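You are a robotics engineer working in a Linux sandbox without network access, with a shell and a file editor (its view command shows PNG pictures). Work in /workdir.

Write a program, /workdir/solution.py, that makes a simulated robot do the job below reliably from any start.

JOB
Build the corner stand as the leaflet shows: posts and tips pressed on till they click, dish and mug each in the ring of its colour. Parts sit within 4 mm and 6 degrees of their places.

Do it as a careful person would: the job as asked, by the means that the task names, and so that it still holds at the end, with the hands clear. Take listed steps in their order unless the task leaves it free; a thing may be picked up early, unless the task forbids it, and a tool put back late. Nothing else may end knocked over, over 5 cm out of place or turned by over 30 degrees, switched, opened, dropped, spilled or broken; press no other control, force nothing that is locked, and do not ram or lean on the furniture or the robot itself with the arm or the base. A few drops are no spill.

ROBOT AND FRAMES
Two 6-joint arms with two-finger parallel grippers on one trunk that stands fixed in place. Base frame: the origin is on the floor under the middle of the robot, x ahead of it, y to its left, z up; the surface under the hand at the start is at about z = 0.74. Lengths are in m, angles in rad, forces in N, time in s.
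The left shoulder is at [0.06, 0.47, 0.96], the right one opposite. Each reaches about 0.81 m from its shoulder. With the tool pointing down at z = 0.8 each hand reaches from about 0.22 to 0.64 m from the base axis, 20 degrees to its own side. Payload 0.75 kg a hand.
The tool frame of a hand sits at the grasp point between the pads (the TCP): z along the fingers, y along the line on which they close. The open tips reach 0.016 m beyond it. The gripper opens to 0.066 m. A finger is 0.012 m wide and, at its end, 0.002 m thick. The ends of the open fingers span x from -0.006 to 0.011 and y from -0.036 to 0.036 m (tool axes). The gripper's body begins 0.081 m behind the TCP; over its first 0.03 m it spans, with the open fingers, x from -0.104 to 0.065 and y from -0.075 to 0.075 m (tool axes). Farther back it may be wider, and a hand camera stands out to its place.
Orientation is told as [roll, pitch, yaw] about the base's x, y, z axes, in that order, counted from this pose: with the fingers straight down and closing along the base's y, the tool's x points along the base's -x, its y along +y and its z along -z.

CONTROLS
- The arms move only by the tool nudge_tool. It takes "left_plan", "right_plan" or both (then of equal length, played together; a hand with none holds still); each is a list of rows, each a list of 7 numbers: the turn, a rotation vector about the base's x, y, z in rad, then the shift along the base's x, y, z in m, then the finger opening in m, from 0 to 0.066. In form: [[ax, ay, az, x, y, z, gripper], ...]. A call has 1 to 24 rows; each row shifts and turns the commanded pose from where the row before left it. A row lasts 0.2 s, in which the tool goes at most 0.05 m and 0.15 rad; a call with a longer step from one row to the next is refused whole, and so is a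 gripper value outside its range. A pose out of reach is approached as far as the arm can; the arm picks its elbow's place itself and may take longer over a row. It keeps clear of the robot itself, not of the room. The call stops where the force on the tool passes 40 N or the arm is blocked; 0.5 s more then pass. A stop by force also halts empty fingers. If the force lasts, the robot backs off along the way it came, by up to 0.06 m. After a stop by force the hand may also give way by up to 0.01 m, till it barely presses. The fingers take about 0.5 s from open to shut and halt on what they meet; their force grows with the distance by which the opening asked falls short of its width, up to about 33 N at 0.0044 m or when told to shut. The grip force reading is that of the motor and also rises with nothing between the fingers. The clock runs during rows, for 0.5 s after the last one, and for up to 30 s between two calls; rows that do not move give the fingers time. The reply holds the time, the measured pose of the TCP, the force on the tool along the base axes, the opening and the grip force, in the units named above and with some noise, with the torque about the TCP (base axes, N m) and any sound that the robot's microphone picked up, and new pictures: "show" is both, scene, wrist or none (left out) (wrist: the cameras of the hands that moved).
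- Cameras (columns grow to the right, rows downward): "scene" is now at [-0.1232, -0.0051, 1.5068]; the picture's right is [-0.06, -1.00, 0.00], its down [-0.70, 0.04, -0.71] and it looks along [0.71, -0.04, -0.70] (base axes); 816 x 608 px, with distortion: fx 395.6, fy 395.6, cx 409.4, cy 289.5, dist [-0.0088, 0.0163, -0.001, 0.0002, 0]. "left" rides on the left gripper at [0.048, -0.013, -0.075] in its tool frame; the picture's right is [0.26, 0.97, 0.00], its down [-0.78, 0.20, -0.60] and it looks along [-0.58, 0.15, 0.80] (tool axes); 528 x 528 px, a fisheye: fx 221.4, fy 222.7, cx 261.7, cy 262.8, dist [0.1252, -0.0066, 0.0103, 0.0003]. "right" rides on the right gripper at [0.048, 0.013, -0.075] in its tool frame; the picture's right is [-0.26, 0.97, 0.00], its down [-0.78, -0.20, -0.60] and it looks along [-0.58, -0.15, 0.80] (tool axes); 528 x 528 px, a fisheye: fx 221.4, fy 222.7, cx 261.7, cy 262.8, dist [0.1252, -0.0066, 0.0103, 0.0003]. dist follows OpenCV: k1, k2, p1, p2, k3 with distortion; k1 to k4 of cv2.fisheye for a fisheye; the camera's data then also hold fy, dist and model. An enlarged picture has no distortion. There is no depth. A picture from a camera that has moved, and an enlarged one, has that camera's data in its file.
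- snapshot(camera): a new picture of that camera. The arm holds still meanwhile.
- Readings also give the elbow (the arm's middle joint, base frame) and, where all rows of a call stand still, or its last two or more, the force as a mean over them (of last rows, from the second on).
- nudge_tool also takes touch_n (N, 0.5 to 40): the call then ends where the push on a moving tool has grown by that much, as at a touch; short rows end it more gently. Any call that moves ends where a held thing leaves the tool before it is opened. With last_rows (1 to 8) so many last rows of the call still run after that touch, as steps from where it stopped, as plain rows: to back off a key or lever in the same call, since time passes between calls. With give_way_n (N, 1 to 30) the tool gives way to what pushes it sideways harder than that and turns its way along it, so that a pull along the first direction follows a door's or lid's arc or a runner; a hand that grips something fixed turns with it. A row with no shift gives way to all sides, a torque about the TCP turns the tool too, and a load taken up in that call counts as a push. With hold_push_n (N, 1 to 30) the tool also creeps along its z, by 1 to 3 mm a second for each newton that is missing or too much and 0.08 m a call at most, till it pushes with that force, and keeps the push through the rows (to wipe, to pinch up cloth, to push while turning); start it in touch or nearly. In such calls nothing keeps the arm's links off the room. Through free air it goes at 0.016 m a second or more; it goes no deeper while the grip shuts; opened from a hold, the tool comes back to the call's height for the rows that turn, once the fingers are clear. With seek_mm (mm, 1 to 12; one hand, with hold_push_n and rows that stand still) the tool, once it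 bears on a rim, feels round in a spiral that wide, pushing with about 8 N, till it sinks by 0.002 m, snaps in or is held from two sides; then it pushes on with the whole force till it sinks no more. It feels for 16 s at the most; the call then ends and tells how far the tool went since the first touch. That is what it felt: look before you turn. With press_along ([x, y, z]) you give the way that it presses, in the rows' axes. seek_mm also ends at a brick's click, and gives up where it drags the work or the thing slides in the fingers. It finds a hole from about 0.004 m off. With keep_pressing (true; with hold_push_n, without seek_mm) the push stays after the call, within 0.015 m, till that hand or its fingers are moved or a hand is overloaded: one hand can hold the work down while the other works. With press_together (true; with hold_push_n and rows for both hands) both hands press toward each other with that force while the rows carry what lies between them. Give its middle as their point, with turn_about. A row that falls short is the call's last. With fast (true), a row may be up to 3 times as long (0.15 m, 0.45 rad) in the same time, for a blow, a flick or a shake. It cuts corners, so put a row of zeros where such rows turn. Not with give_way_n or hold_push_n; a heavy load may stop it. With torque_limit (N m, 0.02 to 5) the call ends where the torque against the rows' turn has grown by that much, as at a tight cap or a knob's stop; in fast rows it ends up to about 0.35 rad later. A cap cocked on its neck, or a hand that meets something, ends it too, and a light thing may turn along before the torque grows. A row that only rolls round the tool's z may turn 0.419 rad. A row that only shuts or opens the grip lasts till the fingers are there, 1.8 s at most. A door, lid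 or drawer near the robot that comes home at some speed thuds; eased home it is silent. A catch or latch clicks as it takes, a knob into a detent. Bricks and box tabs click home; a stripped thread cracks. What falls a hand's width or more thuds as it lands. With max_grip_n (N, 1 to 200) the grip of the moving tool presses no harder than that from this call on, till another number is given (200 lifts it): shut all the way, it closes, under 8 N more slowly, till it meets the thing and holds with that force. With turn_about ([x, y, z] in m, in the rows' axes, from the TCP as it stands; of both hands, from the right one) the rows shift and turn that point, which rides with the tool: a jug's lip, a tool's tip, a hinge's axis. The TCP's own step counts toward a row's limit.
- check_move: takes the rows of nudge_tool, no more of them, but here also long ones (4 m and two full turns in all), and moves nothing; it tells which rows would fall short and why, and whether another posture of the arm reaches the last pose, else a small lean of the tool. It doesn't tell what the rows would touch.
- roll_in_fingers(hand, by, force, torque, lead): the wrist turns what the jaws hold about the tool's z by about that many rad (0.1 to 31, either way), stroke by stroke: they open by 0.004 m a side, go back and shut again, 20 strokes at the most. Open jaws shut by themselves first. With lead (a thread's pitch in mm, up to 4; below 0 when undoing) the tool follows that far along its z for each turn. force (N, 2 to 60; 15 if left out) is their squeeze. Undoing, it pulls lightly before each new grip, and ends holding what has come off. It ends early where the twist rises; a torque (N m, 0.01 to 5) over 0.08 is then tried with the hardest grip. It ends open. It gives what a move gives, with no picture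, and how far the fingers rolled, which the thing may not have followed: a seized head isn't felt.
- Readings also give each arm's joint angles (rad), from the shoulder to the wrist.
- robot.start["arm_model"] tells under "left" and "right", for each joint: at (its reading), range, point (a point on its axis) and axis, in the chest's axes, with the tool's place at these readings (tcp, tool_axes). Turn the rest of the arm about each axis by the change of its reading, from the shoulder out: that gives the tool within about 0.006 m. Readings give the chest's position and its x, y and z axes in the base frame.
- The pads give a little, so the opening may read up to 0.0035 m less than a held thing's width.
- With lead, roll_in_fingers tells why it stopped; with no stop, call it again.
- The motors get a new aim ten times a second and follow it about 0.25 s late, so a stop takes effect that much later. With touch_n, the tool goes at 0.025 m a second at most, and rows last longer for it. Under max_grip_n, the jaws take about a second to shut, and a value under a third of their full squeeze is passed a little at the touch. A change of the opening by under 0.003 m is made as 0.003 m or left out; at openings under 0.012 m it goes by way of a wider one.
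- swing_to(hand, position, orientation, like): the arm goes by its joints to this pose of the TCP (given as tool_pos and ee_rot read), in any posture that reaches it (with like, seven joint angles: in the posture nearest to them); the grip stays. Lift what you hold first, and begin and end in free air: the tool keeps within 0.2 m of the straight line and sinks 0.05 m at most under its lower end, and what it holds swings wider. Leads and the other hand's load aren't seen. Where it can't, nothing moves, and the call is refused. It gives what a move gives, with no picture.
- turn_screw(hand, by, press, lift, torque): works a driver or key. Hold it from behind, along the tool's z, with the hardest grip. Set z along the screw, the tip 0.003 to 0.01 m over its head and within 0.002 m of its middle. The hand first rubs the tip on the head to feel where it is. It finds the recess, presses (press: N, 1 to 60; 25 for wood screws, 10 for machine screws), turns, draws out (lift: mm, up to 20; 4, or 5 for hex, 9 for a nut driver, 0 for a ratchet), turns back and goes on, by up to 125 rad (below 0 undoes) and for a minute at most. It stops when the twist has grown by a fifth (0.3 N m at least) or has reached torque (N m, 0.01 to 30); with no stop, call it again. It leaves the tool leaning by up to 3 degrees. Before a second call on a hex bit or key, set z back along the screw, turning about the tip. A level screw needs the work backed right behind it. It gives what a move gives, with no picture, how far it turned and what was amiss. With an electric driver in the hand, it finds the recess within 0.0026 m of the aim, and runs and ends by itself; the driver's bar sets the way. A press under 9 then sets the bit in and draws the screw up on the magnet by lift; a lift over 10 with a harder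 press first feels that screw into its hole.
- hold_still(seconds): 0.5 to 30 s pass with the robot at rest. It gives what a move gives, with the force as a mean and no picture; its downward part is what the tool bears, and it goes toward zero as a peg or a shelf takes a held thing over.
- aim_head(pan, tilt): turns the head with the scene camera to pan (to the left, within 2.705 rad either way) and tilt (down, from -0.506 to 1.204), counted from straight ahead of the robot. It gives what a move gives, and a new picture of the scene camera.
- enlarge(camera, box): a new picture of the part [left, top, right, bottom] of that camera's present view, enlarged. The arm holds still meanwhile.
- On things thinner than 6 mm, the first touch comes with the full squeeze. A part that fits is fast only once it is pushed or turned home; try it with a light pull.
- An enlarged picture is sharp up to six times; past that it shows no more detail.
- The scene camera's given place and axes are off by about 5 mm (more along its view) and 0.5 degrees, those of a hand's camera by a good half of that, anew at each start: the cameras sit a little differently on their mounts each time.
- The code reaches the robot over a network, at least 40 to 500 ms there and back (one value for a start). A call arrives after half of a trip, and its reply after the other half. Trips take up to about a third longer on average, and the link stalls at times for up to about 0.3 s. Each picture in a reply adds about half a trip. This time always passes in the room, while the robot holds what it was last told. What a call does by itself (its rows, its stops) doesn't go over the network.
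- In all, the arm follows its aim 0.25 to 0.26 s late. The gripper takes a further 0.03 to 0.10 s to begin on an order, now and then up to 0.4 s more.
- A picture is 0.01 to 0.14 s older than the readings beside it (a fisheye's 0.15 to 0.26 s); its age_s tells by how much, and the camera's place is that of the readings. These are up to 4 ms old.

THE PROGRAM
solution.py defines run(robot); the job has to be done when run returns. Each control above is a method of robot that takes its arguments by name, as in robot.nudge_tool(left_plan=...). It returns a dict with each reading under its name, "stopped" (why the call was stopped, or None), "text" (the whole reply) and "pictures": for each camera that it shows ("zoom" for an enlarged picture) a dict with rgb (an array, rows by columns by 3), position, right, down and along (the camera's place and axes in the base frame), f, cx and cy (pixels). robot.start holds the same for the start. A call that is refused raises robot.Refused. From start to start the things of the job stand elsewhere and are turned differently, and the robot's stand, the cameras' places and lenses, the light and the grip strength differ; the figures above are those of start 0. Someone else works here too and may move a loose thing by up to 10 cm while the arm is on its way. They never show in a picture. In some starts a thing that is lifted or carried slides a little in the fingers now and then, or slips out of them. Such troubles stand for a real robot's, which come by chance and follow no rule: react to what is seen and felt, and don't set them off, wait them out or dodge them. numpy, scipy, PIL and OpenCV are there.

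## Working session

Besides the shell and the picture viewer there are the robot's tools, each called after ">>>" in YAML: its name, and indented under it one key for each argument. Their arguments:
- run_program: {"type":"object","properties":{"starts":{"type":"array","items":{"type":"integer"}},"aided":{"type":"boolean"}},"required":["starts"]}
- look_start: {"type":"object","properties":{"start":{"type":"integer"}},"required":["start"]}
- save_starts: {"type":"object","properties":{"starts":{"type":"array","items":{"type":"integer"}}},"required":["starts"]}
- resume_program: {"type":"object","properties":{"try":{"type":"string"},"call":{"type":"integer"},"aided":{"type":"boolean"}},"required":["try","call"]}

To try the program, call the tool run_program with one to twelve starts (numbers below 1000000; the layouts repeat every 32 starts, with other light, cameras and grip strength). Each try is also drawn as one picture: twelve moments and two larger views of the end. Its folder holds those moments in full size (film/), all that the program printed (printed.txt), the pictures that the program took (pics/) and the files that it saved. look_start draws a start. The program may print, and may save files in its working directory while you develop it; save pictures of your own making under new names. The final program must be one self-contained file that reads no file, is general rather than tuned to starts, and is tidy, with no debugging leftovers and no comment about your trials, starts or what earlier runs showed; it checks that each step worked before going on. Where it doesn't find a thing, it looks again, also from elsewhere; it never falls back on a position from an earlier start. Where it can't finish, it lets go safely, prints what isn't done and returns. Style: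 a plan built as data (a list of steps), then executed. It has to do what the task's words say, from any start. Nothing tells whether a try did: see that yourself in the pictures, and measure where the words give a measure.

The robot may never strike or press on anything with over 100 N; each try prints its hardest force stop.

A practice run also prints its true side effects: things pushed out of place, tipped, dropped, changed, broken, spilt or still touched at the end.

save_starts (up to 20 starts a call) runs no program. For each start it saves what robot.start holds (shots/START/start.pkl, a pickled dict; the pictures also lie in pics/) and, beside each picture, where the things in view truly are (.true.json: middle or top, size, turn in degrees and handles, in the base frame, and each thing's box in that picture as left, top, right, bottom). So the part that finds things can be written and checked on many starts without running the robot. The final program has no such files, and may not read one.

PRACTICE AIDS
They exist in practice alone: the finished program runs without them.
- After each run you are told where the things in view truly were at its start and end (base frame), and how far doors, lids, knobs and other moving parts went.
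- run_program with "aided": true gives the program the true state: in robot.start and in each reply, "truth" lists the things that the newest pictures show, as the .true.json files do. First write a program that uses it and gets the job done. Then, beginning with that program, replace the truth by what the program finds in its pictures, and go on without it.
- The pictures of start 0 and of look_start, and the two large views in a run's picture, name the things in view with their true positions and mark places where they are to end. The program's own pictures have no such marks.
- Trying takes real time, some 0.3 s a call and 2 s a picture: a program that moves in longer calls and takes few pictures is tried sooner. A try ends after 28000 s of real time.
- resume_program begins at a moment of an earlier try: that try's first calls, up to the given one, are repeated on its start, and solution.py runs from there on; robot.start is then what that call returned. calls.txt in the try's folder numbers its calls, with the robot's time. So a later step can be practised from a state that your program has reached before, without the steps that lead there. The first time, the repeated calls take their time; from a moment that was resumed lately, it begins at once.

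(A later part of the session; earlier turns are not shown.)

```bash
cd /workdir; cat src/e_arm.py; grep -c "NO WITNESS" runs/038_*/dev.log
```

```text
# ----------------------------------------------------------------------------
# The arms
# ----------------------------------------------------------------------------

OPEN = 0.066
ROW_SHIFT, ROW_TURN, MAX_ROWS = 0.045, 0.135, 24
FINGERS_DOWN = about(Y, np.pi)

# Waist, shoulder, elbow, forearm roll, wrist and tool roll: all zero with the arm stretched straight ahead.
JOINT_AXES = (Z, Y, Y, X, Y, X)
JOINT_LOW = np.array([-2.0, -2.7, 0.45, -2.9, 0.22, -2.9])
JOINT_HIGH = np.array([2.0, -0.17, 2.7, 2.9, 2.12, 2.9])
SLACK = np.array([1.4, 11.0, 5.0, 2.2, 2.8, 1.8]) * 1e-3  # half of each joint's friction band, rad
STIFFNESS = np.array([76.0, 295.0, 295.0, 62.0, 125.0, 10.0])  # of each joint's motor, N m per rad


def leaning(heading, lean):
    """The tool's pose with the fingers leaning from straight down toward a heading."""
    return about(Z, heading) @ about(Y, -np.asarray(lean)) @ FINGERS_DOWN


def within_limits(joints, margin):
    return ((joints > JOINT_LOW + margin) & (joints < JOINT_HIGH - margin)).all(-1)


class Linkage:
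    """The kinematics of an arm."""

    def __init__(self, model, chest):
        joints = np.array([*np.array(model["point"])[[1, 3, 5]], model["tcp"]]) + chest
        self.shoulder = joints[0]
        self.upper, self.fore, self.hand = norm(np.diff(joints, axis=0), axis=1)

    def frames(self, joints):
        """The frame at each joint, and last that of the tool."""
        frames = [pose(self.shoulder)]
        for axis, angle, length in zip(JOINT_AXES, joints.T, (0, self.upper, self.fore, 0, 0, self.hand)):
            frames.append(frames[-1] @ about(axis, angle) @ pose((length, 0, 0)))
        return frames[:-1] + [frames[-1] @ about(Y, np.pi / 2)]

    def tool(self, joints):
        return self.frames(joints)[-1]

    def joints(self, tools, least_bend=0.0):
        """The joint angles for poses of the tool; a pose out of reach is drawn in toward the shoulder."""
        x, y, z = (tools[..., :3, 3] - self.hand * tools[..., :3, Z] - self.shoulder).T
        cosine = (x * x + y * y + z * z - self.upper ** 2 - self.fore ** 2) / (2 * self.upper * self.fore)
        waist, bend = np.arctan2(y, x), np.arccos(np.clip(cosine, -1, np.cos(least_bend)))
        pitch = -np.arctan2(z, np.hypot(x, y)) - np.arctan2(np.sin(bend), self.upper / self.fore + np.cos(bend))
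        wrist = about(Y, -pitch - bend) @ about(Z, -waist) @ tools @ about(Y, -np.pi / 2)
        return np.stack([waist, pitch, bend, np.arctan2(wrist[..., 1, 0], -wrist[..., 2, 0]),
                         np.arccos(np.clip(wrist[..., 0, 0], -1, 1)),
                         np.arctan2(wrist[..., 0, 1], wrist[..., 0, 2])], -1)

    def jacobian(self, joints, point=(0, 0, 0)):
        """How a point of the tool moves and turns with each joint."""
        *frames, tool = self.frames(joints)
        axes = np.array([frame[:3, axis] for frame, axis in zip(frames, JOINT_AXES)])
        return np.vstack([np.cross(axes, apply(tool, point) - np.array(frames)[:, :3, 3]).T, axes.T])


class Arm:
    """One arm. Its `pose` is where the tool truly is: the readings, corrected by what the cameras saw."""

    def __init__(self, robot, name):
        self.robot, self.name, self.side = robot, name, 1 if name == "left" else -1
        self.linkage = Linkage(robot.start["arm_model"][name], np.array(robot.start["chest position"]))
        # The errors of the readings: in the joints, in the shoulder's place, in the tool's frame,
        # and one in the tool's frame that wanders as the arm moves.
        self.error, self.wander = np.zeros(21), spread(0.0012, 0.007)
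        self.covariance = block_diag(np.diag(np.square([0.025, 0.01, 0.015, 0.06, 0.03, 0.03, 0.008, 0.008, 0.003])),
                                     spread(0.003, 0.012), self.wander)
        self.hand, self.limbs = (Thing(kind, pose(), hand_solids(self.side, OPEN)) for kind in ("hand", "limbs"))
        self.held, self.clicked, self.joints, self.bad_postures = None, False, np.zeros(6), []
        self.read(robot.start)
        self.camera = Rig(inv(self.pose) @ camera_pose(robot.start["pictures"][name]))
        # The motors' aim lies beyond the joints by a sag, and by the friction band on the side last taken up.
        self.aim, self.sag, self.slack, self.opening = self.joints, np.zeros(6), np.zeros(6), OPEN

    @property
    def pose(self):
        return self.hand.pose

    def reading(self, name):
        return np.array(self.reply[f"{self.name}_{name}"], float)

    def listen(self, reply):
        self.clicked |= "snap" in str(reply.get("heard"))

    def read(self, reply):
        self.reply = reply
        self.listen(reply)
        axes = Rotation.from_euler("xyz", self.reading("ee_rot")).as_matrix()
        joints = self.linkage.joints(pose(self.reading("tool_pos"), axes) @ FINGERS_DOWN)
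        kept = np.exp(-norm(joints - self.joints))
        fade = np.r_[np.ones(15), np.full(6, kept)]
        self.error, self.covariance = fade * self.error, np.outer(fade, fade) * self.covariance
        self.covariance[15:, 15:] += (1 - kept ** 2) * self.wander
        self.joints, self.gap = joints, float(self.reading("finger_gap"))
        before, self.hand.pose = self.pose, self.true_pose(joints)
        if self.held:
            self.held.pose = self.pose @ inv(before) @ self.held.pose
        self.hand.reshape(hand_solids(self.side, self.gap))
        self.limbs.reshape(limb_solids([frame[:3, 3] for frame in self.linkage.frames(joints + self.error[:6])[1:4]]))

    def tool_error(self):
        return twisted(pose(), self.error[9:15] + self.error[15:])

    def true_pose(self, joints):
        return pose(self.error[6:9]) @ self.linkage.tool(joints + self.error[:6]) @ self.tool_error()

    def joints_for(self, goals, least_bend=0.0):
        tools = pose(-self.error[6:9]) @ goals @ inv(self.tool_error())
        return self.linkage.joints(tools, least_bend + self.error[2]) - self.error[:6]

    def heading(self, point):
        x, y, _ = point - self.linkage.shoulder
        return np.arctan2(y, x)

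    def bringing(self, frame, height):
        """The tool's pose that brings the held part to a height over a frame."""
        return raised(frame, height) @ inv(self.held.pose) @ self.pose

    def error_slopes(self):
        axes = block_diag(self.pose[:3, :3], self.pose[:3, :3])
        return np.hstack([self.linkage.jacobian(self.joints + self.error[:6]), np.eye(6, 3), axes, axes])

    def doubt(self):
        """The covariance of the tool's true pose."""
        slopes = self.error_slopes()
        return slopes @ self.covariance @ slopes.T + spread(0.0002, 0.001)

    def looseness(self, slide):
        """The covariance of the held thing's pose: it slides most readily down between the pads, and pivots there."""
        axes, lever = self.pose[:3, :3], self.held.place - self.pose[:3, 3]
        carry = np.block([[axes, np.cross(axes.T, lever).T], [np.zeros((3, 3)), axes]])
        play = np.diag(np.square([slide / 2, 0.0007, slide / 2, 0.025, 20 * slide, 0.025]))
        return carry @ play @ carry.T + spread(0, 0, height=slide)

    def learn(self, doubt_left):
        """Takes over a pose of the hand that was found in a picture."""
        slopes, doubt = self.error_slopes(), self.doubt()
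        gain = self.covariance @ slopes.T @ inv(doubt)
        for _ in range(3):
            self.error = self.error + gain @ twist_between(self.true_pose(self.joints), self.pose)
        self.error[15:] += slopes[:, 15:].T @ twist_between(self.true_pose(self.joints), self.pose)
        self.covariance = self.covariance - gain @ (doubt - doubt_left) @ gain.T

    def play(self, aims, free=True):
        """Leads the motors' aim through a list of joint angles."""
        rows, before = [], self.joints
        for aim in aims:
            twist = twist_between(self.linkage.tool(self.aim), self.linkage.tool(aim))
            count = int(max(norm(twist[:3]) / ROW_SHIFT, norm(twist[3:]) / ROW_TURN)) + 1
            rows += [[*map(float, np.roll(twist / count, 3)), float(self.opening)]] * count
            self.aim = aim
        for first in range(0, len(rows), MAX_ROWS):
            self.read(self.robot.nudge_tool(**{f"{self.name}_plan": rows[first:first + MAX_ROWS]}))
            stop = self.reply["stopped"] or next((key for key in self.reply if "out of reach" in key), None)
            if stop:
                self.aim, self.slack = self.joints + self.sag + self.strain(), np.zeros(6)
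                raise Trouble(f"the {self.name} arm stopped: {stop}")
        if free:
            lag, moved = self.aim - self.joints - self.sag, self.joints - before
            excess = lag - np.where(moved * self.slack > 0.002, self.slack * SLACK, np.clip(lag, -SLACK, SLACK))
            self.sag = self.sag + excess * (1.0 if norm(moved) > 0.15 else 0.5)

    def strain(self):
        """How far the motors' aim lies beyond the joints, going by the force that is read."""
        load = np.r_[self.reading("ft_force"), self.reading("torque")]
        return -self.linkage.jacobian(self.joints).T @ load / STIFFNESS

    def aims_along(self, path):
        """The aims that lead through a list of joint angles, with each joint's friction band taken up."""
        aims = []
        for joints, target in zip([self.joints, *path], path):
            self.slack = np.where(abs(target - joints) > 2e-4, np.sign(target - joints), self.slack)
            aims.append(target + self.sag + self.slack * SLACK)
        return aims

    def follow(self, path, free=True):
        """Goes through a list of joint angles and comes to rest gently."""
        *path, last, end = [self.joints, *path]
        self.play(self.aims_along([*path, last, *easing(last, end)][1:]), free)

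    def move(self, goal, stride=0.02, free=True):
        """Goes to a true pose along a straight line."""
        twist = twist_between(self.pose, goal)
        count = int(max(norm(twist[:3]) / stride, norm(twist[3:]) / 0.08)) + 1
        line = np.array([twisted(self.pose, twist * k / count) for k in range(1, count + 1)])
        path = self.joints_for(line, JOINT_LOW[2] - 0.05)
        if abs(np.diff([self.joints, *path], axis=0)).max() > 0.8:
            raise Trouble(f"the {self.name} wrist cannot follow a straight line here")
        self.follow(path, free)

    def settle(self, goal, point, across=0.0007, angle=0.025, tries=4):
        """Brings a point of the tool to where it would be at the goal, as nearly as a few small steps can."""
        tolerance = np.array([across, across, 0.002, angle, angle, angle])
        for _ in range(tries):
            miss = twist_between(self.pose @ pose(point), goal @ pose(point))
            if norm(miss[:2]) < across and (abs(miss) < tolerance).all():
                return
            jacobian = self.linkage.jacobian(self.joints + self.error[:6], point)
            step = self.least_step(jacobian / tolerance[:, None], miss / tolerance)
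            self.play(easing(self.aim, np.where(step == 0, self.aim, self.aims_along([self.joints + step])[0])))

    def least_step(self, jacobian, miss):
        """The joints' step for a small miss; a joint turns back through its friction band only if it must."""
        choices = []
        for still in itertools.product((False, True), repeat=2):
            moving, step = ~np.array([False, *still, False, False, False]), np.zeros(6)
            step[moving] = np.linalg.lstsq(jacobian[:, moving], miss, rcond=None)[0]
            scatter = moving * (0.0003 + 0.15 * abs(step) + 0.1 * SLACK * abs(np.sign(step) - self.slack))
            choices.append((norm(jacobian @ step - miss) ** 2 + norm(jacobian * scatter) ** 2, step))
        return min(choices, key=lambda choice: choice[0])[1]

    def press(self, goal, point, forces, least=0.0):
        """Presses down at a point of the tool with one force after the other, and keeps the tool straight over the goal.

        It ends early after a click, once the least force is reached, or where the tool sinks well below the goal.
        """
        def held():
            return self.joints_for(raised(goal, self.pose[2, 3] - goal[2, 3]))

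        trim = np.zeros(6)
        for force in forces:
            levers = -self.linkage.jacobian(self.joints + self.error[:6], point)[Z]
            self.slack = np.clip(levers / 0.05, -1, 1) * (force > 0)
            aim = held() + self.sag + self.slack * SLACK + trim + force * levers / STIFFNESS
            self.play(np.linspace(self.aim, aim, 4)[1:], free=False)
            LOG("press", self, force, goal)
            if (self.clicked and force >= least) or self.pose[2, 3] < goal[2, 3] - 0.007:
                return
            trim += 0.5 * (held() - self.joints)

    def grip(self, opening):
        self.opening = opening
        self.rest()

    def rest(self):
        self.play([self.aim], free=False)


def easing(start, end):
    return [start + share * (end - start) for share in (0.6, 0.9, 1.0)]
runs/038_start12/dev.log:0
runs/038_start13/dev.log:0
runs/038_start17/dev.log:0
runs/038_start2/dev.log:0
runs/038_start20/dev.log:1
runs/038_start22/dev.log:0
runs/038_start7/dev.log:0
runs/038_start9/dev.log:0
```

```bash
cd /workdir; cat src/f_scene.py
```

```text
# ----------------------------------------------------------------------------
# What is where
# ----------------------------------------------------------------------------

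REACH_LOW, REACH_HIGH = np.array([0.17, -0.7]), np.array([0.87, 0.85])
CAMERA_DOUBT, ON_PEG_DOUBT = spread(0.005, 0.01), spread(0.0006, 0.06, height=0.002)
LOOK_ALIKES = [("tray",), ("leaflet",), FLAT, ("post",), ("mug",), ("dish",), ("tip",)]
SEEN, PLAIN, EXACT = 0.35, 0.55, 0.75  # the likeness of a thing that is there, is plain to see, and is well placed


def attitudes_of(kind):
    """Lists of the ways in which a thing may rest, the usual ones first."""
    if kind == "tray":
        return [upright(kind, 60)[:30]]
    if kind == "leaflet":
        return [about(Z, np.linspace(-0.4, 0.4, 11))]
    if kind not in ROUND:
        return [upright(kind, 40)]
    if kind == "tip":
        return [[pose(), *lying(kind, 12)], [spun(Thing(kind, pose()), (0, np.pi, 0))]]
    return [[pose()]] + ([lying(kind, 32)] if kind in LYING_RADIUS else [])


def sliding(thing, shift):
    """The covariance of a thing that may have slid on what it rests on; a lying post may have an end on something."""
    rise = shift / 2 if thing.kind == "post" and thing.lies else 1e-5
    yaw = 1e-5 if thing.kind in ROUND and not thing.lies else shift / thing.size
    return spread(shift, rise / thing.size, rise, yaw)


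def spun(thing, rotation):
    """A thing's pose after a turn about its middle."""
    return pose(thing.centre, turn(rotation)) @ pose(-thing.centre) @ thing.pose


def overlapping(low, high, count):
    """Some spans that overlap and together reach from low to high."""
    marks = np.linspace(low, high, 2 * count + 2)
    return zip(marks[0::2], marks[3::2])


def overlaps(thing, others):
    """Whether a thing would stand where one of the others is."""
    spots = thing.centre[:2] + thing.size * DISC
    spots = spots[heights([thing], spots)[1] >= 0]
    return (heights(others, spots)[0] > thing.corners[:, Z].min() + 0.004).mean() > 0.08


class Scene:
    """The things on the table, as the cameras have seen them."""

    def __init__(self, robot, arms):
        self.robot, self.arms = robot, arms
        self.table = Thing("table", pose((0.4, 0.08, TABLE_TOP)))
        self.things = [self.table]
        self.head = Rig(camera_pose(robot.start["pictures"]["scene"]))
        self.floors = [("table", "tray")]  # the kinds of things on which a round part may rest
        self.doubted = []  # places at which a hand's camera did not show what was expected
        self.witness = None  # an arm whose camera is pointed at the other's work

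    @property
    def bodies(self):
        """The things and the arms."""
        return self.things + [body for arm in self.arms for body in (arm.hand, arm.limbs)]

    def of_kind(self, *kinds):
        return [thing for thing in self.things if thing.kind in kinds]

    def loose(self, *kinds):
        return [thing for thing in self.of_kind(*kinds) if not thing.holder]

    def missing(self, kind):
        return STOCK[kind] - len(self.of_kind(kind))

    def work_area(self):
        """The near right and the far left corner of the part of the table that the arms can reach."""
        corners = self.table.corners[:, :2]
        return np.maximum(corners.min(0) + 0.01, REACH_LOW), np.minimum(corners.max(0) - 0.01, REACH_HIGH)

    def in_work_area(self, points):
        low, high = self.work_area()
        return ((points[:, :2] > low) & (points[:, :2] < high)).all(1)

    def aim_head(self):
        x, y, z = np.r_[np.mean(self.work_area(), axis=0), TABLE_TOP] - self.head.pose[:3, 3]
        reply = self.robot.aim_head(pan=float(np.arctan2(y, x)), tilt=float(np.arctan2(-z, np.hypot(x, y))))
        self.head.pose = camera_pose(reply["pictures"]["scene"])

    def view(self, arm=None, points=None):
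        """A new picture by an arm's camera or else the head's, enlarged round some points if they are given."""
        camera, *carrier = (arm.name, arm.hand, arm.camera.pose) if arm else ("scene", self.head)
        if points is None:
            reply = self.robot.snapshot(camera=camera)
        else:
            whole = View(self.robot.start["pictures"][camera], *carrier)
            pixels = whole.project(points)
            size = whole.size * np.clip((np.ptp(pixels, axis=0) / whole.size).max() * 1.1, 1 / 6, 0.9)
            corner = np.clip((pixels.min(0) + pixels.max(0) - size) / 2, 0, whole.size - size)
            reply = self.robot.enlarge(camera=camera, box=[int(side) for side in (*corner, *(corner + size))])
        for listener in self.arms:
            listener.listen(reply)
        return View(reply["pictures"][camera if points is None else "zoom"], *carrier)

    def calibrate_camera(self, arm):
        """Finds how the camera sits on the hand, from where it shows the open fingertips."""
        pictures = [self.robot.start["pictures"][arm.name], self.robot.snapshot(camera=arm.name)["pictures"][arm.name]]
        views = [View(picture, arm.camera) for picture in pictures]
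        fingers = Thing("fingers", pose(), fingertips(OPEN, "finger"))
        things = [fingers, Thing("backdrop", pose(), [box((-5, 5), (-5, 5), (0.3, 0.4), "paper")])]
        start, doubt = arm.camera.pose, spread(0.003, 0.004)
        hunt(views, things, [fingers], arm.camera, doubt)
        fit(views, things, [fingers], {arm.camera: doubt / 4}, (4, 3, 3), {arm.camera: start})
        LOG("camera", arm.name, twist_between(start, arm.camera.pose), likeness(views, things, [fingers]))

    def landmarks(self):
        return [thing for thing in self.of_kind(*STOCK) if thing.kind != "leaflet" and not thing.in_hand]

    def refine(self, views, head_doubt):
        """Lays all known things on the head's pictures, and so finds how the head truly stands."""
        landmarks = self.landmarks()
        fit(views, self.bodies, landmarks,
            {self.head: head_doubt, **{thing: sliding(thing, 0.01) for thing in landmarks if not thing.holder}})

    def survey(self, zoom=1):
        """Checks from the head that every thing is where it was, and looks for those that are not."""
        tiles = itertools.product(*map(overlapping, *self.work_area(), (zoom, 4 * zoom)))
        views = [self.view(), *[self.view(points=level(list(itertools.product(*tile)), TABLE_TOP)) for tile in tiles]]
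        if self.landmarks():
            self.follow_flat_parts(views)
            self.refine(views, CAMERA_DOUBT / 25)
        for thing in filter(self.is_free, self.landmarks()):
            quality, share = self.sighting(views, thing)
            LOG("recheck", thing, quality, share)
            if quality < (1.3 * SEEN if thing.kind == "tray" else SEEN / 2) and share > 0.4:
                self.things.remove(thing)
        self.search(views)

    def follow_flat_parts(self, views):
        """Finds the base, with all that is on it, and the loose shelves again if they do not fit the views well."""
        for flat, shifts in itertools.product(self.loose(*FLAT), [(0.01,), (0.02, 0.007), (0.05, 0.015)]):
            parts = [thing for thing in self.things if thing.moves_with(flat)]
            before, best = flat.pose, likeness(views, self.bodies, parts)[0]
            if best < EXACT:
                for shift in shifts:
                    hunt(views[:1] if shift > 0.02 else views, self.bodies, parts, flat, sliding(flat, shift))
                fit(views, self.bodies, parts, {flat: sliding(flat, 0.004)}, (5, 3))
                LOG("follow", flat.kind, shifts, best, likeness(views, self.bodies, parts)[0], twist_between(before, flat.pose))
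                others = [other for other in self.loose(*FLAT) if other is not flat]
                if likeness(views, self.bodies, parts)[0] < best + 0.05 or overlaps(flat, others):
                    move_body(flat, twist_between(flat.pose, before), self.things)

    def sighting(self, views, thing):
        """The likeness of a thing to these views, and the share of its outline that nothing hides."""
        bodies = self.bodies + [thing] * (thing not in self.things)
        quality, count = likeness(views, bodies, [thing])
        quality *= colouring(max(views, key=lambda view: view.detail(thing.centre)), bodies, thing)
        return quality, count / (likeness(views, [self.table, thing], [thing])[1] + 1)

    def search(self, views):
        """Looks in these views for the things whose places are not known."""
        from_head = views[0].rig is self.head
        for kinds in LOOK_ALIKES if from_head else LOOK_ALIKES[2:]:
            floors = self.floors if kinds[0] in ROUND else [("table",)] if "tray" in kinds else self.floors[:1]
            for attitudes in attitudes_of(kinds[0]):
                if not any(map(self.missing, kinds)):
                    break

                def guess(scanned):
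                    return [thing for floor in floors for thing in self.guesses(kinds, attitudes, self.of_kind(*floor), scanned)]

                shown, guesses = views, guess(views[1:] if from_head and kinds[0] in ROUND else views[:1])
                if from_head and "tip" in kinds and self.arms:
                    shown = self.close_ups(guesses)
                    guesses = guess(shown)
                self.find(kinds, shown, guesses)
                if from_head and kinds[0] in ("tray", "base"):
                    self.refine(views, CAMERA_DOUBT)
                if "tray" in kinds:
                    self.settle_trays()

    def settle_trays(self):
        """Places the table by the trays, and forgets the parts that were taken to rest lower than a tray's floor."""
        trays = self.of_kind("tray")
        if not self.missing("tray"):
            self.table.pose = pose(np.mean([tray.place for tray in trays], axis=0))
        for part in self.loose(*PARTS):
            if self.is_free(part) and overlaps(part, trays):
                self.things.remove(part)

    def is_free(self, thing):
        """Whether a thing is not clicked fast and carries nothing."""
        return not thing.fast and not any(other.holder is thing for other in self.things)

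    def close_ups(self, things):
        views = []
        for thing in things:
            if not any(view.shows(view.project(thing.centre), 60) for view in views):
                views.append(self.view(points=thing.centre[None]))
        return views

    def guesses(self, kinds, attitudes, floors, views):
        """Things at the poses at which a quick scan of the views finds their outline best."""
        kind, count = kinds[0], 2 * sum(map(self.missing, kinds)) + 4
        scanned = [guess for view in views for guess in scan(view, self.bodies, floors, kind, attitudes, self.in_work_area)]
        chosen, places = [], 0
        for score, frame in sorted(scanned, key=lambda guess: -guess[0]):
            thing = Thing(kind, frame)
            near = [other for other in chosen if norm(other.centre - thing.centre) < 0.35 * thing.size + 0.005]
            if places == count or score < SEEN / 2:
                break
            if (len(near) < 4 and all(norm(twist_between(other.pose, frame)[3:]) > 0.7 for other in near)
                    and (kind not in ROUND or self.in_work_area(thing.corners).all())):
                chosen.append(thing)
                places += not near
        return chosen

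    def find(self, kinds, views, guesses):
        """Adds the best matches among some guesses for the missing things of kinds that have the same outline."""
        candidates = [Thing(kind, guess.pose) for guess in guesses for kind in kinds if self.missing(kind)]
        for thing in candidates:
            self.slide_to_fit(views, thing)

        def merit(thing):
            others = self.of_kind("tray") if thing.kind == "tray" else self.of_kind(*PARTS, "leaflet")
            if not self.missing(thing.kind) or overlaps(thing, others):
                return 0
            quality, share = self.sighting(views, thing)
            return quality * min(1, 2 * share) * 0.6 ** self.doubts(thing)

        while candidates:
            merits = {thing: merit(thing) for thing in candidates}
            best = max(merits, key=merits.get)
            LOG("found", best.kind, merits[best], best, False, sorted(merits.values())[::-1])
            if merits[best] < (0.7 * SEEN if best.kind == "tray" else SEEN):
                return
            self.things.append(best)
            candidates = [thing for thing in candidates if thing is not best and merits[thing] > SEEN / 2]

    def slide_to_fit(self, views, thing, arm=None):
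        """Slides a resting thing, or one that an arm holds, to where it fits the views best; gives its likeness there."""
        bodies = self.bodies + [thing] * (thing not in self.things)
        doubt = arm.looseness if arm else functools.partial(sliding, thing)
        hunt(views, bodies, [thing], thing, doubt(0.002 + 0.06 * thing.size), 0.25)
        fit(views, bodies, [thing], {thing: doubt(0.004)}, (5, 3))
        return likeness(views, bodies, [thing])[0]

    def choose_way_round(self, views, part, other_ways, arm=None):
        """Takes a part to be another way round than thought, if that fits the views clearly better."""
        fits = []
        for frame in [part.pose, *other_ways]:
            part.pose = frame
            fits.append((self.slide_to_fit(views, part, arm), part.pose))
        LOG("ways", np.round([fitted[0] for fitted in fits], 2))
        best = max(fits, key=lambda fitted: fitted[0])
        part.pose = (best if best[0] > max(fits[0][0] + 0.1, PLAIN) else fits[0])[1]

    def doubts(self, thing):
        return sum(norm(thing.centre - place) < 0.008 for place in self.doubted)

    def doubt(self, thing):
        """Notes that a thing may not be where it was seen; a small one on the table is then looked for anew."""
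        self.doubted.append(thing.centre)
        if thing.kind in ROUND and not thing.holder and thing.corners[:, Z].min() < TABLE_TOP + 0.01:
            self.things.remove(thing)

    def look(self, arm, part=None, support=None, reach=0.35):
        """Finds from an arm's camera where its hand truly is, and where the things within some reach of it are.

        The part is the one that the hand is about to take, holds or has let go. Unless it stands on the table,
        the head's camera and the witness look at it from other sides.
        """
        arm.rest()
        if self.witness not in (None, arm):
            self.witness.read(arm.reply)  # an arm at rest keeps sinking
        views = [self.view(arm)]
        landmarks = [thing for thing in self.landmarks() if norm(thing.centre - views[0].eye) < reach + thing.size]
        starts = {body: body.pose for body in (self.head, *self.bodies)}
        priors = {arm.hand: arm.doubt(), **{thing: sliding(thing, 0.0015) for thing in landmarks if not thing.holder}}
        hunt(views, self.bodies, landmarks, arm.hand, 2 * arm.doubt())
        if part and (support or part.in_hand or part.lies):
            corners = np.vstack([thing.corners for thing in (part, support) if thing])
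            for other in [None] + [self.witness] * bool(self.witness):
                views.append(self.view(other, corners))
                priors[views[-1].rig] = other.doubt() if other else CAMERA_DOUBT / 10
            if support and support.holder:
                priors[support] = sliding(support, 0.0005)
            fit(views, self.bodies, [thing for thing in landmarks if thing is not part], priors, (6,), starts)
        if part:
            priors[part] = self.hunt_held(views, arm) if part.in_hand else self.hunt_resting(views, part, support)
        subjects = landmarks + [part] * (part not in (None, *landmarks))
        doubts = fit(views, self.bodies, subjects, priors,
                     starts={body: frame for body, frame in starts.items() if body is not part})
        LOG("look", self, arm, part, views, subjects, starts,
            (likeness(views[:1], self.bodies, landmarks)[0], likeness(views, self.bodies, [part])[0] if part else 1))
        unseen = self.unseen(views, landmarks, part, support)
        # What is only seen in passing keeps the place that the head found for it.
        updated = [] if unseen else [arm.hand, part, support and support.root]
        for body, frame in starts.items():
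            if body is self.head or not any(body.moves_with(other) for other in updated):
                body.pose = frame
        if unseen:
            raise Trouble(f"the {arm.name} camera does not show the {unseen} where expected")
        arm.learn(doubts[arm.hand] + spread(0.0004, 0.002))
        if part and part.pose[:3, Z] @ starts[part][:3, Z] < 0.9:
            raise Trouble(f"the {part.kind} is another way round")
        return views

    def hunt_held(self, views, arm):
        """Finds a held part again if it has slid in the fingers, and gives the covariance of its pose."""
        part, slide = arm.held, 0.001
        for reach in (0.003, 0.01):
            expected, before = part.pose, likeness(views, self.bodies, [part])[0]
            if reach > 0.003 and before > SEEN:
                break
            hunt(views, self.bodies, [part], part, arm.looseness(reach))
            if likeness(views, self.bodies, [part])[0] > before + 0.15:
                slide = 0.003
            else:
                part.pose = expected
        if part.kind == "tip" and likeness(views, self.bodies, [part])[0] < 0.6:
            self.choose_way_round(views, part, [spun(part, k * np.pi / 2 * arm.pose[:3, Y]) for k in (1, 2, 3)], arm)
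        return arm.looseness(slide)

    def hunt_resting(self, views, part, support):
        """Finds a resting part, and which way round a lying one is; gives the covariance of its pose."""
        doubt = ON_PEG_DOUBT if part.holder else spread(0.002, 0.03) if support else sliding(part, 0.004)
        hunt(views, self.bodies, [part], part, doubt)
        if part.kind == "tip" and not support:
            floor = part.centre - (LYING_RADIUS["tip"] if part.lies else part.middle[Z]) * UP
            self.choose_way_round(views, part, pose(floor) @ np.concatenate(attitudes_of("tip")))
        elif part.lies:
            self.choose_way_round(views, part, [spun(part, np.pi * UP)])
        return doubt

    def unseen(self, views, landmarks, part, support):
        """Names what the views ought to show and do not; away from the table the other parts do not matter."""
        quality, count = likeness(views[:1], self.bodies, [thing for thing in landmarks
                                                           if not support or thing.root is support.root])
        if quality < SEEN and (count > 40 or not support):
            return "things near it"
        others = [thing for thing in landmarks if not (support or thing.holder or self.doubts(thing))]
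        for thing in filter(None, [part, support, *others]):
            quality, count = likeness(views, self.bodies, [thing])
            if thing is part:
                gone = quality < (SEEN / 2 if support or part.in_hand else SEEN)
            else:
                gone = count > 40 and quality < (SEEN if thing is support else SEEN / 4)
            if gone:
                self.doubt(thing)
                return thing.kind
        return None
```

```bash
cd /workdir; cat src/a_geom.py src/b_solids.py src/c_shapes.py
```

```text
"""Builds the corner stand as its leaflet shows.

The job is a list of steps (leaflet_plan) that a Builder carries out in order. Every thing is found by laying a
model of its edges on the pictures; the same pictures show where the soft arms truly are. After each move the
program checks what came of it, and where something is amiss it looks over the table again and plans anew.
"""

import collections
import contextlib
import functools
import itertools
from typing import NamedTuple

import cv2
import numpy as np
from scipy.linalg import block_diag
from scipy.ndimage import gaussian_filter1d
from scipy.spatial import ConvexHull
from scipy.spatial.transform import Rotation


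class Trouble(Exception):
    """A step did not go as planned."""


# ----------------------------------------------------------------------------
# Poses (4 x 4 matrices in the base frame)
# ----------------------------------------------------------------------------

X, Y, Z = range(3)
UP = np.array([0.0, 0.0, 1.0])
CUBE = np.array(list(itertools.product((-1, 1), repeat=3)))
DISC = np.mgrid[-1:1:51j, -1:1:51j].reshape(2, -1).T
inv, norm = np.linalg.inv, np.linalg.norm


def turn(vector):
    return cv2.Rodrigues(np.array(vector, float))[0]


def pose(position=(0, 0, 0), axes=np.eye(3)):
    frames = np.zeros(np.shape(position)[:-1] + (4, 4)) + np.eye(4)
    frames[..., :3, :3], frames[..., :3, 3] = axes, position
    return frames


def about(axis, angles):
    """Turns about the X, Y or Z axis."""
    frames = np.zeros(np.shape(angles) + (4, 4)) + np.eye(4)
    a, b = (axis + 1) % 3, (axis + 2) % 3
    frames[..., a, a] = frames[..., b, b] = np.cos(angles)
    frames[..., b, a], frames[..., a, b] = np.sin(angles), -np.sin(angles)
    return frames


def all_round(count):
    return about(Z, np.arange(count) * 2 * np.pi / count)


def raised(frames, height):
    return pose(np.multiply.outer(height, UP)) @ frames


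def apply(frames, points):
    points = np.asarray(points, float)
    if frames.ndim == 2:
        return points @ frames[:3, :3].T + frames[:3, 3]
    return points @ np.swapaxes(frames[:, :3, :3], 1, 2) + frames[:, None, :3, 3]


def twisted(frame, twist):
    """The frame shifted by twist[:3] and turned by twist[3:] about its origin."""
    return pose(frame[:3, 3] + twist[:3], turn(twist[3:]) @ frame[:3, :3])


def twist_between(start, goal):
    return np.r_[goal[:3, 3] - start[:3, 3], Rotation.from_matrix(goal[:3, :3] @ start[:3, :3].T).as_rotvec()]


def unit(vectors):
    vectors = np.asarray(vectors, float)
    return vectors / np.maximum(norm(vectors, axis=-1, keepdims=True), 1e-12)


def swing(a, b):
    """The shortest turn that takes direction a to direction b."""
    axis = np.cross(a, b)
    return turn(unit(axis) * np.arctan2(norm(axis), np.dot(a, b)))


def spread(shift, tilt, height=None, yaw=None):
    """The covariance of a twist."""
    return np.diag(np.array([shift, shift, shift if height is None else height,
                             tilt, tilt, tilt if yaw is None else yaw]) ** 2)




# ----------------------------------------------------------------------------
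# Solids: they cast rays, give their edges and tell how near a point is
# ----------------------------------------------------------------------------

# How each material looks: brightness (steel has none of its own), orange against blue, green.
LOOKS = {
    "table": (0.62, 0.18, 0.03), "tray": (0.52, 0.0, 0.0), "marble": (0.63, 0.02, 0.0),
    "white": (0.65, 0.01, 0.0), "bamboo": (0.57, 0.32, 0.02), "end grain": (0.6, 0.25, 0.02),
    "steel": (np.nan, 0.02, 0.0), "mirrored bamboo": (0.51, 0.26, 0.02), "hole": (0.45, 0.0, 0.0),
    "blue": (0.58, -0.33, -0.02), "green": (0.55, 0.02, 0.26),
    "robot": (0.42, 0.0, 0.0), "finger": (0.45, 0.04, 0.0), "paper": (0.63, 0.04, 0.01), "room": (0.60, 0.04, 0.0),
    "table or tray": (0.57, 0.09, 0.015), "blue inside": (0.52, -0.34, -0.02), "green inside": (0.46, 0.02, 0.24)}
MATERIAL = {name: number for number, name in enumerate(LOOKS)}
LOOK = np.array(list(LOOKS.values()))
WOODEN = np.isin(list(LOOKS), ("table", "bamboo", "end grain"))
# Materials whose look varies, and the only ones against which their edges can be relied on.
FICKLE = {"robot": (), "room": ("blue", "green"), "steel": ("bamboo", "end grain", "mirrored bamboo")}


class Lathe:
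    """A body of revolution about an upright axis; the profile lists (radius, height, material)."""

    def __init__(self, profile, centre=(0.0, 0.0)):
        self.centre = np.array([*centre, 0.0])
        self.r, self.z = np.array([p[:2] for p in profile], float).T
        self.materials = [MATERIAL[p[2]] for p in profile[1:]]

    def bands(self):
        return zip(self.r[:-1], self.z[:-1], self.r[1:], self.z[1:], self.materials)

    def corners(self):
        reach = self.r.max()
        return self.centre + list(itertools.product((-reach, reach), (-reach, reach),
                                                    (self.z.min(), self.z.max())))

    def cast(self, eye, rays):
        ex, ey, ez = eye - self.centre
        dx, dy, dz = rays.T
        depth, seen = np.full(len(rays), np.inf), np.zeros(len(rays), int)
        for r0, z0, r1, z1, material in self.bands():
            with np.errstate(all="ignore"):
                if z0 == z1:
                    t = (z0 - ez) / dz
                    r = np.hypot(ex + t * dx, ey + t * dy)
                    hits = [(t, (r - r0) * (r - r1) <= 0)]
                else:
                    slope = (r1 - r0) / (z1 - z0)
                    r = r0 + slope * (ez - z0)
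                    a = dx * dx + dy * dy - (slope * dz) ** 2
                    b = ex * dx + ey * dy - r * slope * dz
                    root = np.sqrt(b * b - a * (ex * ex + ey * ey - r * r))
                    hits = [(t, (ez + t * dz - z0) * (ez + t * dz - z1) <= 0)
                            for t in ((-b - root) / a, (-b + root) / a)]
                for t, within in hits:
                    nearer = within & (t > 0) & (t < depth)
                    depth[nearer], seen[nearer] = t[nearer], material
        return depth, seen

    def edges(self, eye, spacing):
        """Points and directions along the rings and along the outline as seen from eye."""
        for r, z in set(zip(self.r, self.z)):
            if r > 0:
                angle = np.linspace(0, 2 * np.pi, max(12, int(2 * np.pi * r / spacing)), False)
                out = np.stack([np.cos(angle), np.sin(angle), 0 * angle], -1)
                yield self.centre + r * out + z * UP, np.cross(UP, out)
        ex, ey, ez = eye - self.centre
        for r0, z0, r1, z1, _ in self.bands():
            if z0 == z1:
                continue
            slope = (r1 - r0) / (z1 - z0)
            cosine = (r0 + slope * (ez - z0)) / max(np.hypot(ex, ey), 1e-9)
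            count = round(np.hypot(r1 - r0, z1 - z0) / spacing)
            if abs(cosine) < 1 and count:
                share = ((np.arange(count) + 0.5) / count)[:, None]
                for side in (-1, 1):
                    angle = np.arctan2(ey, ex) + side * np.arccos(cosine)
                    out = np.array([np.cos(angle), np.sin(angle), 0.0])
                    a, b = r0 * out + z0 * UP, r1 * out + z1 * UP
                    yield self.centre + a + share * (b - a), np.tile(unit(b - a), (count, 1))


class Block:
    """The convex hull of some points; a hollow is a second block cut out of it from above."""

    def __init__(self, points, material, outlines=(), hollow=None):
        self.points = np.array(points, float)
        self.planes = np.unique(ConvexHull(self.points).equations.round(7), axis=0)
        self.material, self.outlines, self.hollow = MATERIAL[material], outlines, hollow

    def corners(self):
        return self.points

    def crossing(self, eye, rays):
        """Where the rays enter and leave the hull."""
        height = self.planes[:, :3] @ eye + self.planes[:, 3]
        rate = rays @ self.planes[:, :3].T
        t = -height / np.where(rate == 0, 1e-12, rate)
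        return np.where(rate < 0, t, -np.inf).max(1), np.where(rate >= 0, t, np.inf).min(1)

    def cast(self, eye, rays):
        enter, leave = self.crossing(eye, rays)
        if self.hollow:
            start, end = self.hollow.crossing(eye, rays)
            enter = np.where((start <= enter) & (enter < end), end, enter)
        return np.where((0 < enter) & (enter < leave), enter, np.inf), np.full(len(rays), self.material)

    def edges(self, eye, spacing):
        for line in self.outlines:
            for a, b in zip(line[:-1], line[1:]):
                count = max(1, round(norm(b - a) / spacing))
                share = ((np.arange(count) + 0.5) / count)[:, None]
                yield a + share * (b - a), np.tile(unit(b - a), (count, 1))


def box(x, y, z, material):
    return Block(list(itertools.product(x, y, z)), material)


def level(outline, z):
    return np.c_[outline, np.full(len(outline), z)]


class Thing:
    """A rigid body with a pose; it moves with its holder: a hand, or the part that it has been put on."""

    def __init__(self, kind, frame, solids=None):
        self.kind, self.pose, self.holder = kind, frame, None
        self.fast = self.home = False  # whether it has clicked, and whether it is known to sit as it should
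        self.reshape(solids or SHAPES[kind])

    def reshape(self, solids):
        self.solids = solids
        corners = np.vstack([solid.corners() for solid in solids])
        self.middle = (corners.min(0) + corners.max(0)) / 2
        self.size = norm(corners - self.middle, axis=1).max()

    @property
    def place(self):
        return self.pose[:3, 3]

    @property
    def centre(self):
        return apply(self.pose, self.middle)

    @property
    def in_hand(self):
        return self.holder is not None and self.holder.kind == "hand"

    @property
    def lies(self):
        return abs(self.pose[2, 2]) < 0.5

    @property
    def corners(self):
        return apply(self.pose, np.vstack([solid.corners() for solid in self.solids]))

    @property
    def root(self):
        return self.holder.root if self.holder else self

    def moves_with(self, body):
        return body is self or (self.holder is not None and self.holder.moves_with(body))


def cast(things, eye, rays):
    """For each ray: how far it goes, the material it meets and the index of that thing."""
    depth = np.full(len(rays), np.inf)
    material, owner = np.full(len(rays), MATERIAL["room"]), np.full(len(rays), -1)
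    for index, thing in enumerate(things):
        offset = thing.centre - eye
        near = np.flatnonzero(offset @ offset - np.maximum(rays @ offset, 0) ** 2 < thing.size ** 2)
        if not len(near):
            continue
        local_eye, local_rays = apply(inv(thing.pose), eye), rays[near] @ thing.pose[:3, :3]
        for solid in thing.solids:
            t, seen = solid.cast(local_eye, local_rays)
            nearer = t < depth[near]
            which = near[nearer]
            depth[which], material[which], owner[which] = t[nearer], seen[nearer], index
    return depth, material, owner


def heights(things, spots):
    """For each spot on the table: how high the things over it reach, and the index of the topmost one."""
    eye = np.array([0.5, 0.0, 1000.0])
    rays = unit(level(spots, TABLE_TOP) - eye)
    depth, _, owner = cast(things, eye, rays)
    return np.maximum(eye[2] + rays[:, 2] * depth, TABLE_TOP), owner


# ----------------------------------------------------------------------------
# The things of the job. A thing's origin lies in its underside: on the axis of
# a round one, and at the square corner of the base and the shelves.
# ----------------------------------------------------------------------------

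TABLE_TOP = 0.74
SLAB_TOP, POST_RISE, SHELF_FLOOR, STUD_FOOT, WALL = 0.020, 0.085, 0.014, 0.017, 0.003
PEGS = [(0.014, 0.014), (0.014, 0.1235), (0.1235, 0.014)]
RING = (0.064, 0.064)


def quadrant(inset):
    """The outline of the base and the shelves, moved inward by inset."""
    points = np.vstack([(0, 0), 0.1403 * about(Z, np.linspace(0, np.pi / 2, 13))[:, :2, X]])
    after = unit(np.roll(points, -1, 0) - points)[:, ::-1] * [-1, 1]
    before = np.roll(after, 1, 0)
    return points + inset * (after + before) / (1 + (after * before).sum(1, keepdims=True))


def oblong(inset):
    """The outline of a tray, moved inward by inset."""
    corners = np.array([(1, 1), (-1, 1), (-1, -1), (1, -1)]) * (0.159, 0.083)
    angles = np.add.outer(np.arange(4), (0, 0.5, 1)).ravel() * np.pi / 2
    return np.repeat(corners, 3, 0) + (0.012 - inset) * about(Z, angles)[:, :2, X]


def slab(material, outline, sections, hollow=None):
    """A block through an outline at several (inset, height)."""
    loops = [level(outline(inset), z)[np.r_[0:len(outline(0)), 0]] for inset, z in sections]
    return Block(np.vstack(loops), material, loops, hollow)


def turned(material, profile, centre=(0.0, 0.0)):
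    return Lathe([(r, z, material) for r, z in profile], centre)


def cup(colour, outer, inner, height):
    return Lathe([(0, 0.002, None), (outer, 0.002, colour), (outer, height, colour), (inner, height, colour),
                  (inner, 0.005, f"{colour} inside"), (0, 0.005, f"{colour} inside")])


def shelf(colour, outer, inner, stud_radius, stud_top):
    hollow = slab("white", quadrant, [(WALL, SHELF_FLOOR), (WALL, 0.07)])
    ring = [(outer, SHELF_FLOOR), (outer, 0.0193), (inner, 0.0193), (inner, SHELF_FLOOR)]
    stud = [(0, 0), (0.01, 0), (0.01, STUD_FOOT), (stud_radius, STUD_FOOT), (stud_radius, stud_top), (0, stud_top)]
    return [slab("white", quadrant, [(0, 0.0105), (0, 0.0257)], hollow), turned(colour, ring, RING),
            *[turned("white", stud, peg) for peg in PEGS]]


SHEET = np.array([(0.142, 0.21, 0.265), (0, 0.21, 0.003), (0, -0.21, 0.003), (0.142, -0.21, 0.265)])
SHAPES = {
    "table": [box((-0.2, 0.6), (-0.65, 0.65), (-0.03, 0), "table")],  # from midway between the trays
    "tray": [slab("tray", oblong, [(0.006, 0), (0, 0.005), (0, 0.007), (0.0045, 0.011)],
                  hollow=slab("tray", oblong, [(0.007, 0.005), (0.007, 0.06)]))],
    "tray pin": [turned("tray", [(0.005, 0), (0.005, 0.009), (0, 0.009)])],
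    "leaflet": [Block(np.vstack([SHEET, SHEET + (0.0002, 0, 0)]), "paper", [SHEET])],
    "base": [slab("marble", quadrant, [(0, 0.003), (0, 0.0194)]),
             *[turned("steel", [(0.005, 0.0194), (0.005, 0.032), (0, 0.032)], peg) for peg in PEGS]],
    "soap shelf": shelf("blue", 0.0334, 0.0302, 0.005, 0.029),
    "mug shelf": shelf("green", 0.0294, 0.0262, 0.004, 0.026),
    "post": [Lathe([(0, 0, None), (0.009, 0, "steel"), (0.009, 0.0123, "steel"), (0.009, POST_RISE, "bamboo"),
                    (0.004, POST_RISE, "end grain"), (0.004, 0.0925, "mirrored bamboo"),
                    (0.0025, 0.094, "steel"), (0, 0.094, "steel")])],
    "tip": [Lathe([(0, 0, None), (0.0045, 0, "hole"), (0.009, 0, "end grain"), (0.009, 0.007, "bamboo"),
                   (0.0099, 0.014, "bamboo"), (0.0079, 0.0194, "bamboo"), (0, 0.022, "end grain")])],
    "dish": [cup("blue", 0.028, 0.025, 0.0232)],
    "mug": [cup("green", 0.0237, 0.0208, 0.0747)]}
STOCK = {"tray": 2, "leaflet": 1, "soap shelf": 1, "mug shelf": 1, "base": 1, "post": 6, "mug": 1, "dish": 1, "tip": 3}
ROUND = ("post", "tip", "dish", "mug")
FLAT = ("base", "soap shelf", "mug shelf")
PARTS = FLAT + ROUND
LYING_RADIUS = {"post": 0.009, "tip": 0.0095, "mug": 0.024}


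def upright(kind, count):
    """Poses of a thing that stands with its middle over the origin, turned all round."""
    return all_round(count) @ pose(-Thing(kind, pose()).middle * (1, 1, 0))


def lying(kind, count):
    """Poses of a round thing that lies with its middle over the origin, turned all round."""
    return raised(all_round(count) @ about(Y, np.pi / 2) @ pose(-Thing(kind, pose()).middle), LYING_RADIUS[kind])


# ----------------------------------------------------------------------------
# The robot's own shape
# ----------------------------------------------------------------------------

# Sections through a finger in the tool's frame: its extent in x, its extent outward from the gap, and z.
FINGER = [((-0.0015, 0.0082), (0.0005, 0.0023), 0.0155), ((-0.0138, 0.0156), (0.0037, 0.017), -0.02),
          ((-0.029, 0.029), (0.006, 0.028), -0.05), ((-0.029, 0.029), (0.007, 0.029), -0.08)]
FINGER_BACK = np.array([0.003, 0.006, 0.003])  # a point on the flat outer side of a shut finger
HAND_BULGE = np.array([(-0.115, 0, -0.147)])  # the corner of the hand that stands out farthest
WRIST_TO_TRUNK, BODY_FRONT = 0.195, 0.16  # the least distance of a wrist from the trunk's axis, and x of the bulge


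def finger_sections(side, gap):
    return [np.array([(x, side * (gap / 2 + y), z) for x in xs for y in ys]) for xs, ys, z in FINGER]


def fingertips(gap, material):
    return [Block(np.vstack([end, root]), material, [np.array([root[3], end[3], end[2], end[0], root[0]])])
            for end, root, *_ in (finger_sections(side, gap) for side in (-1, 1))]


def hand_solids(side, gap):
    camera = -0.013 * side
    return [*fingertips(gap, "robot"),
            *[Block(np.vstack(finger_sections(finger, gap)[1:]), "robot") for finger in (-1, 1)],
            box((-0.02, 0.02), (-0.076, 0.076), (-0.108, -0.079), "robot"),
            box((-0.035, 0.035), (-0.038, 0.038), (-0.23, -0.09), "robot"),
            box((-0.115, -0.035), (-0.024, 0.024), (-0.147, -0.098), "robot"),
            box((0.044, 0.064), (camera - 0.01, camera + 0.01), (-0.092, -0.072), "robot")]


def limb_solids(joints):
    return [Block(np.vstack([a + 0.028 * CUBE, b + 0.028 * CUBE]), "robot") for a, b in zip(joints, joints[1:])]
```

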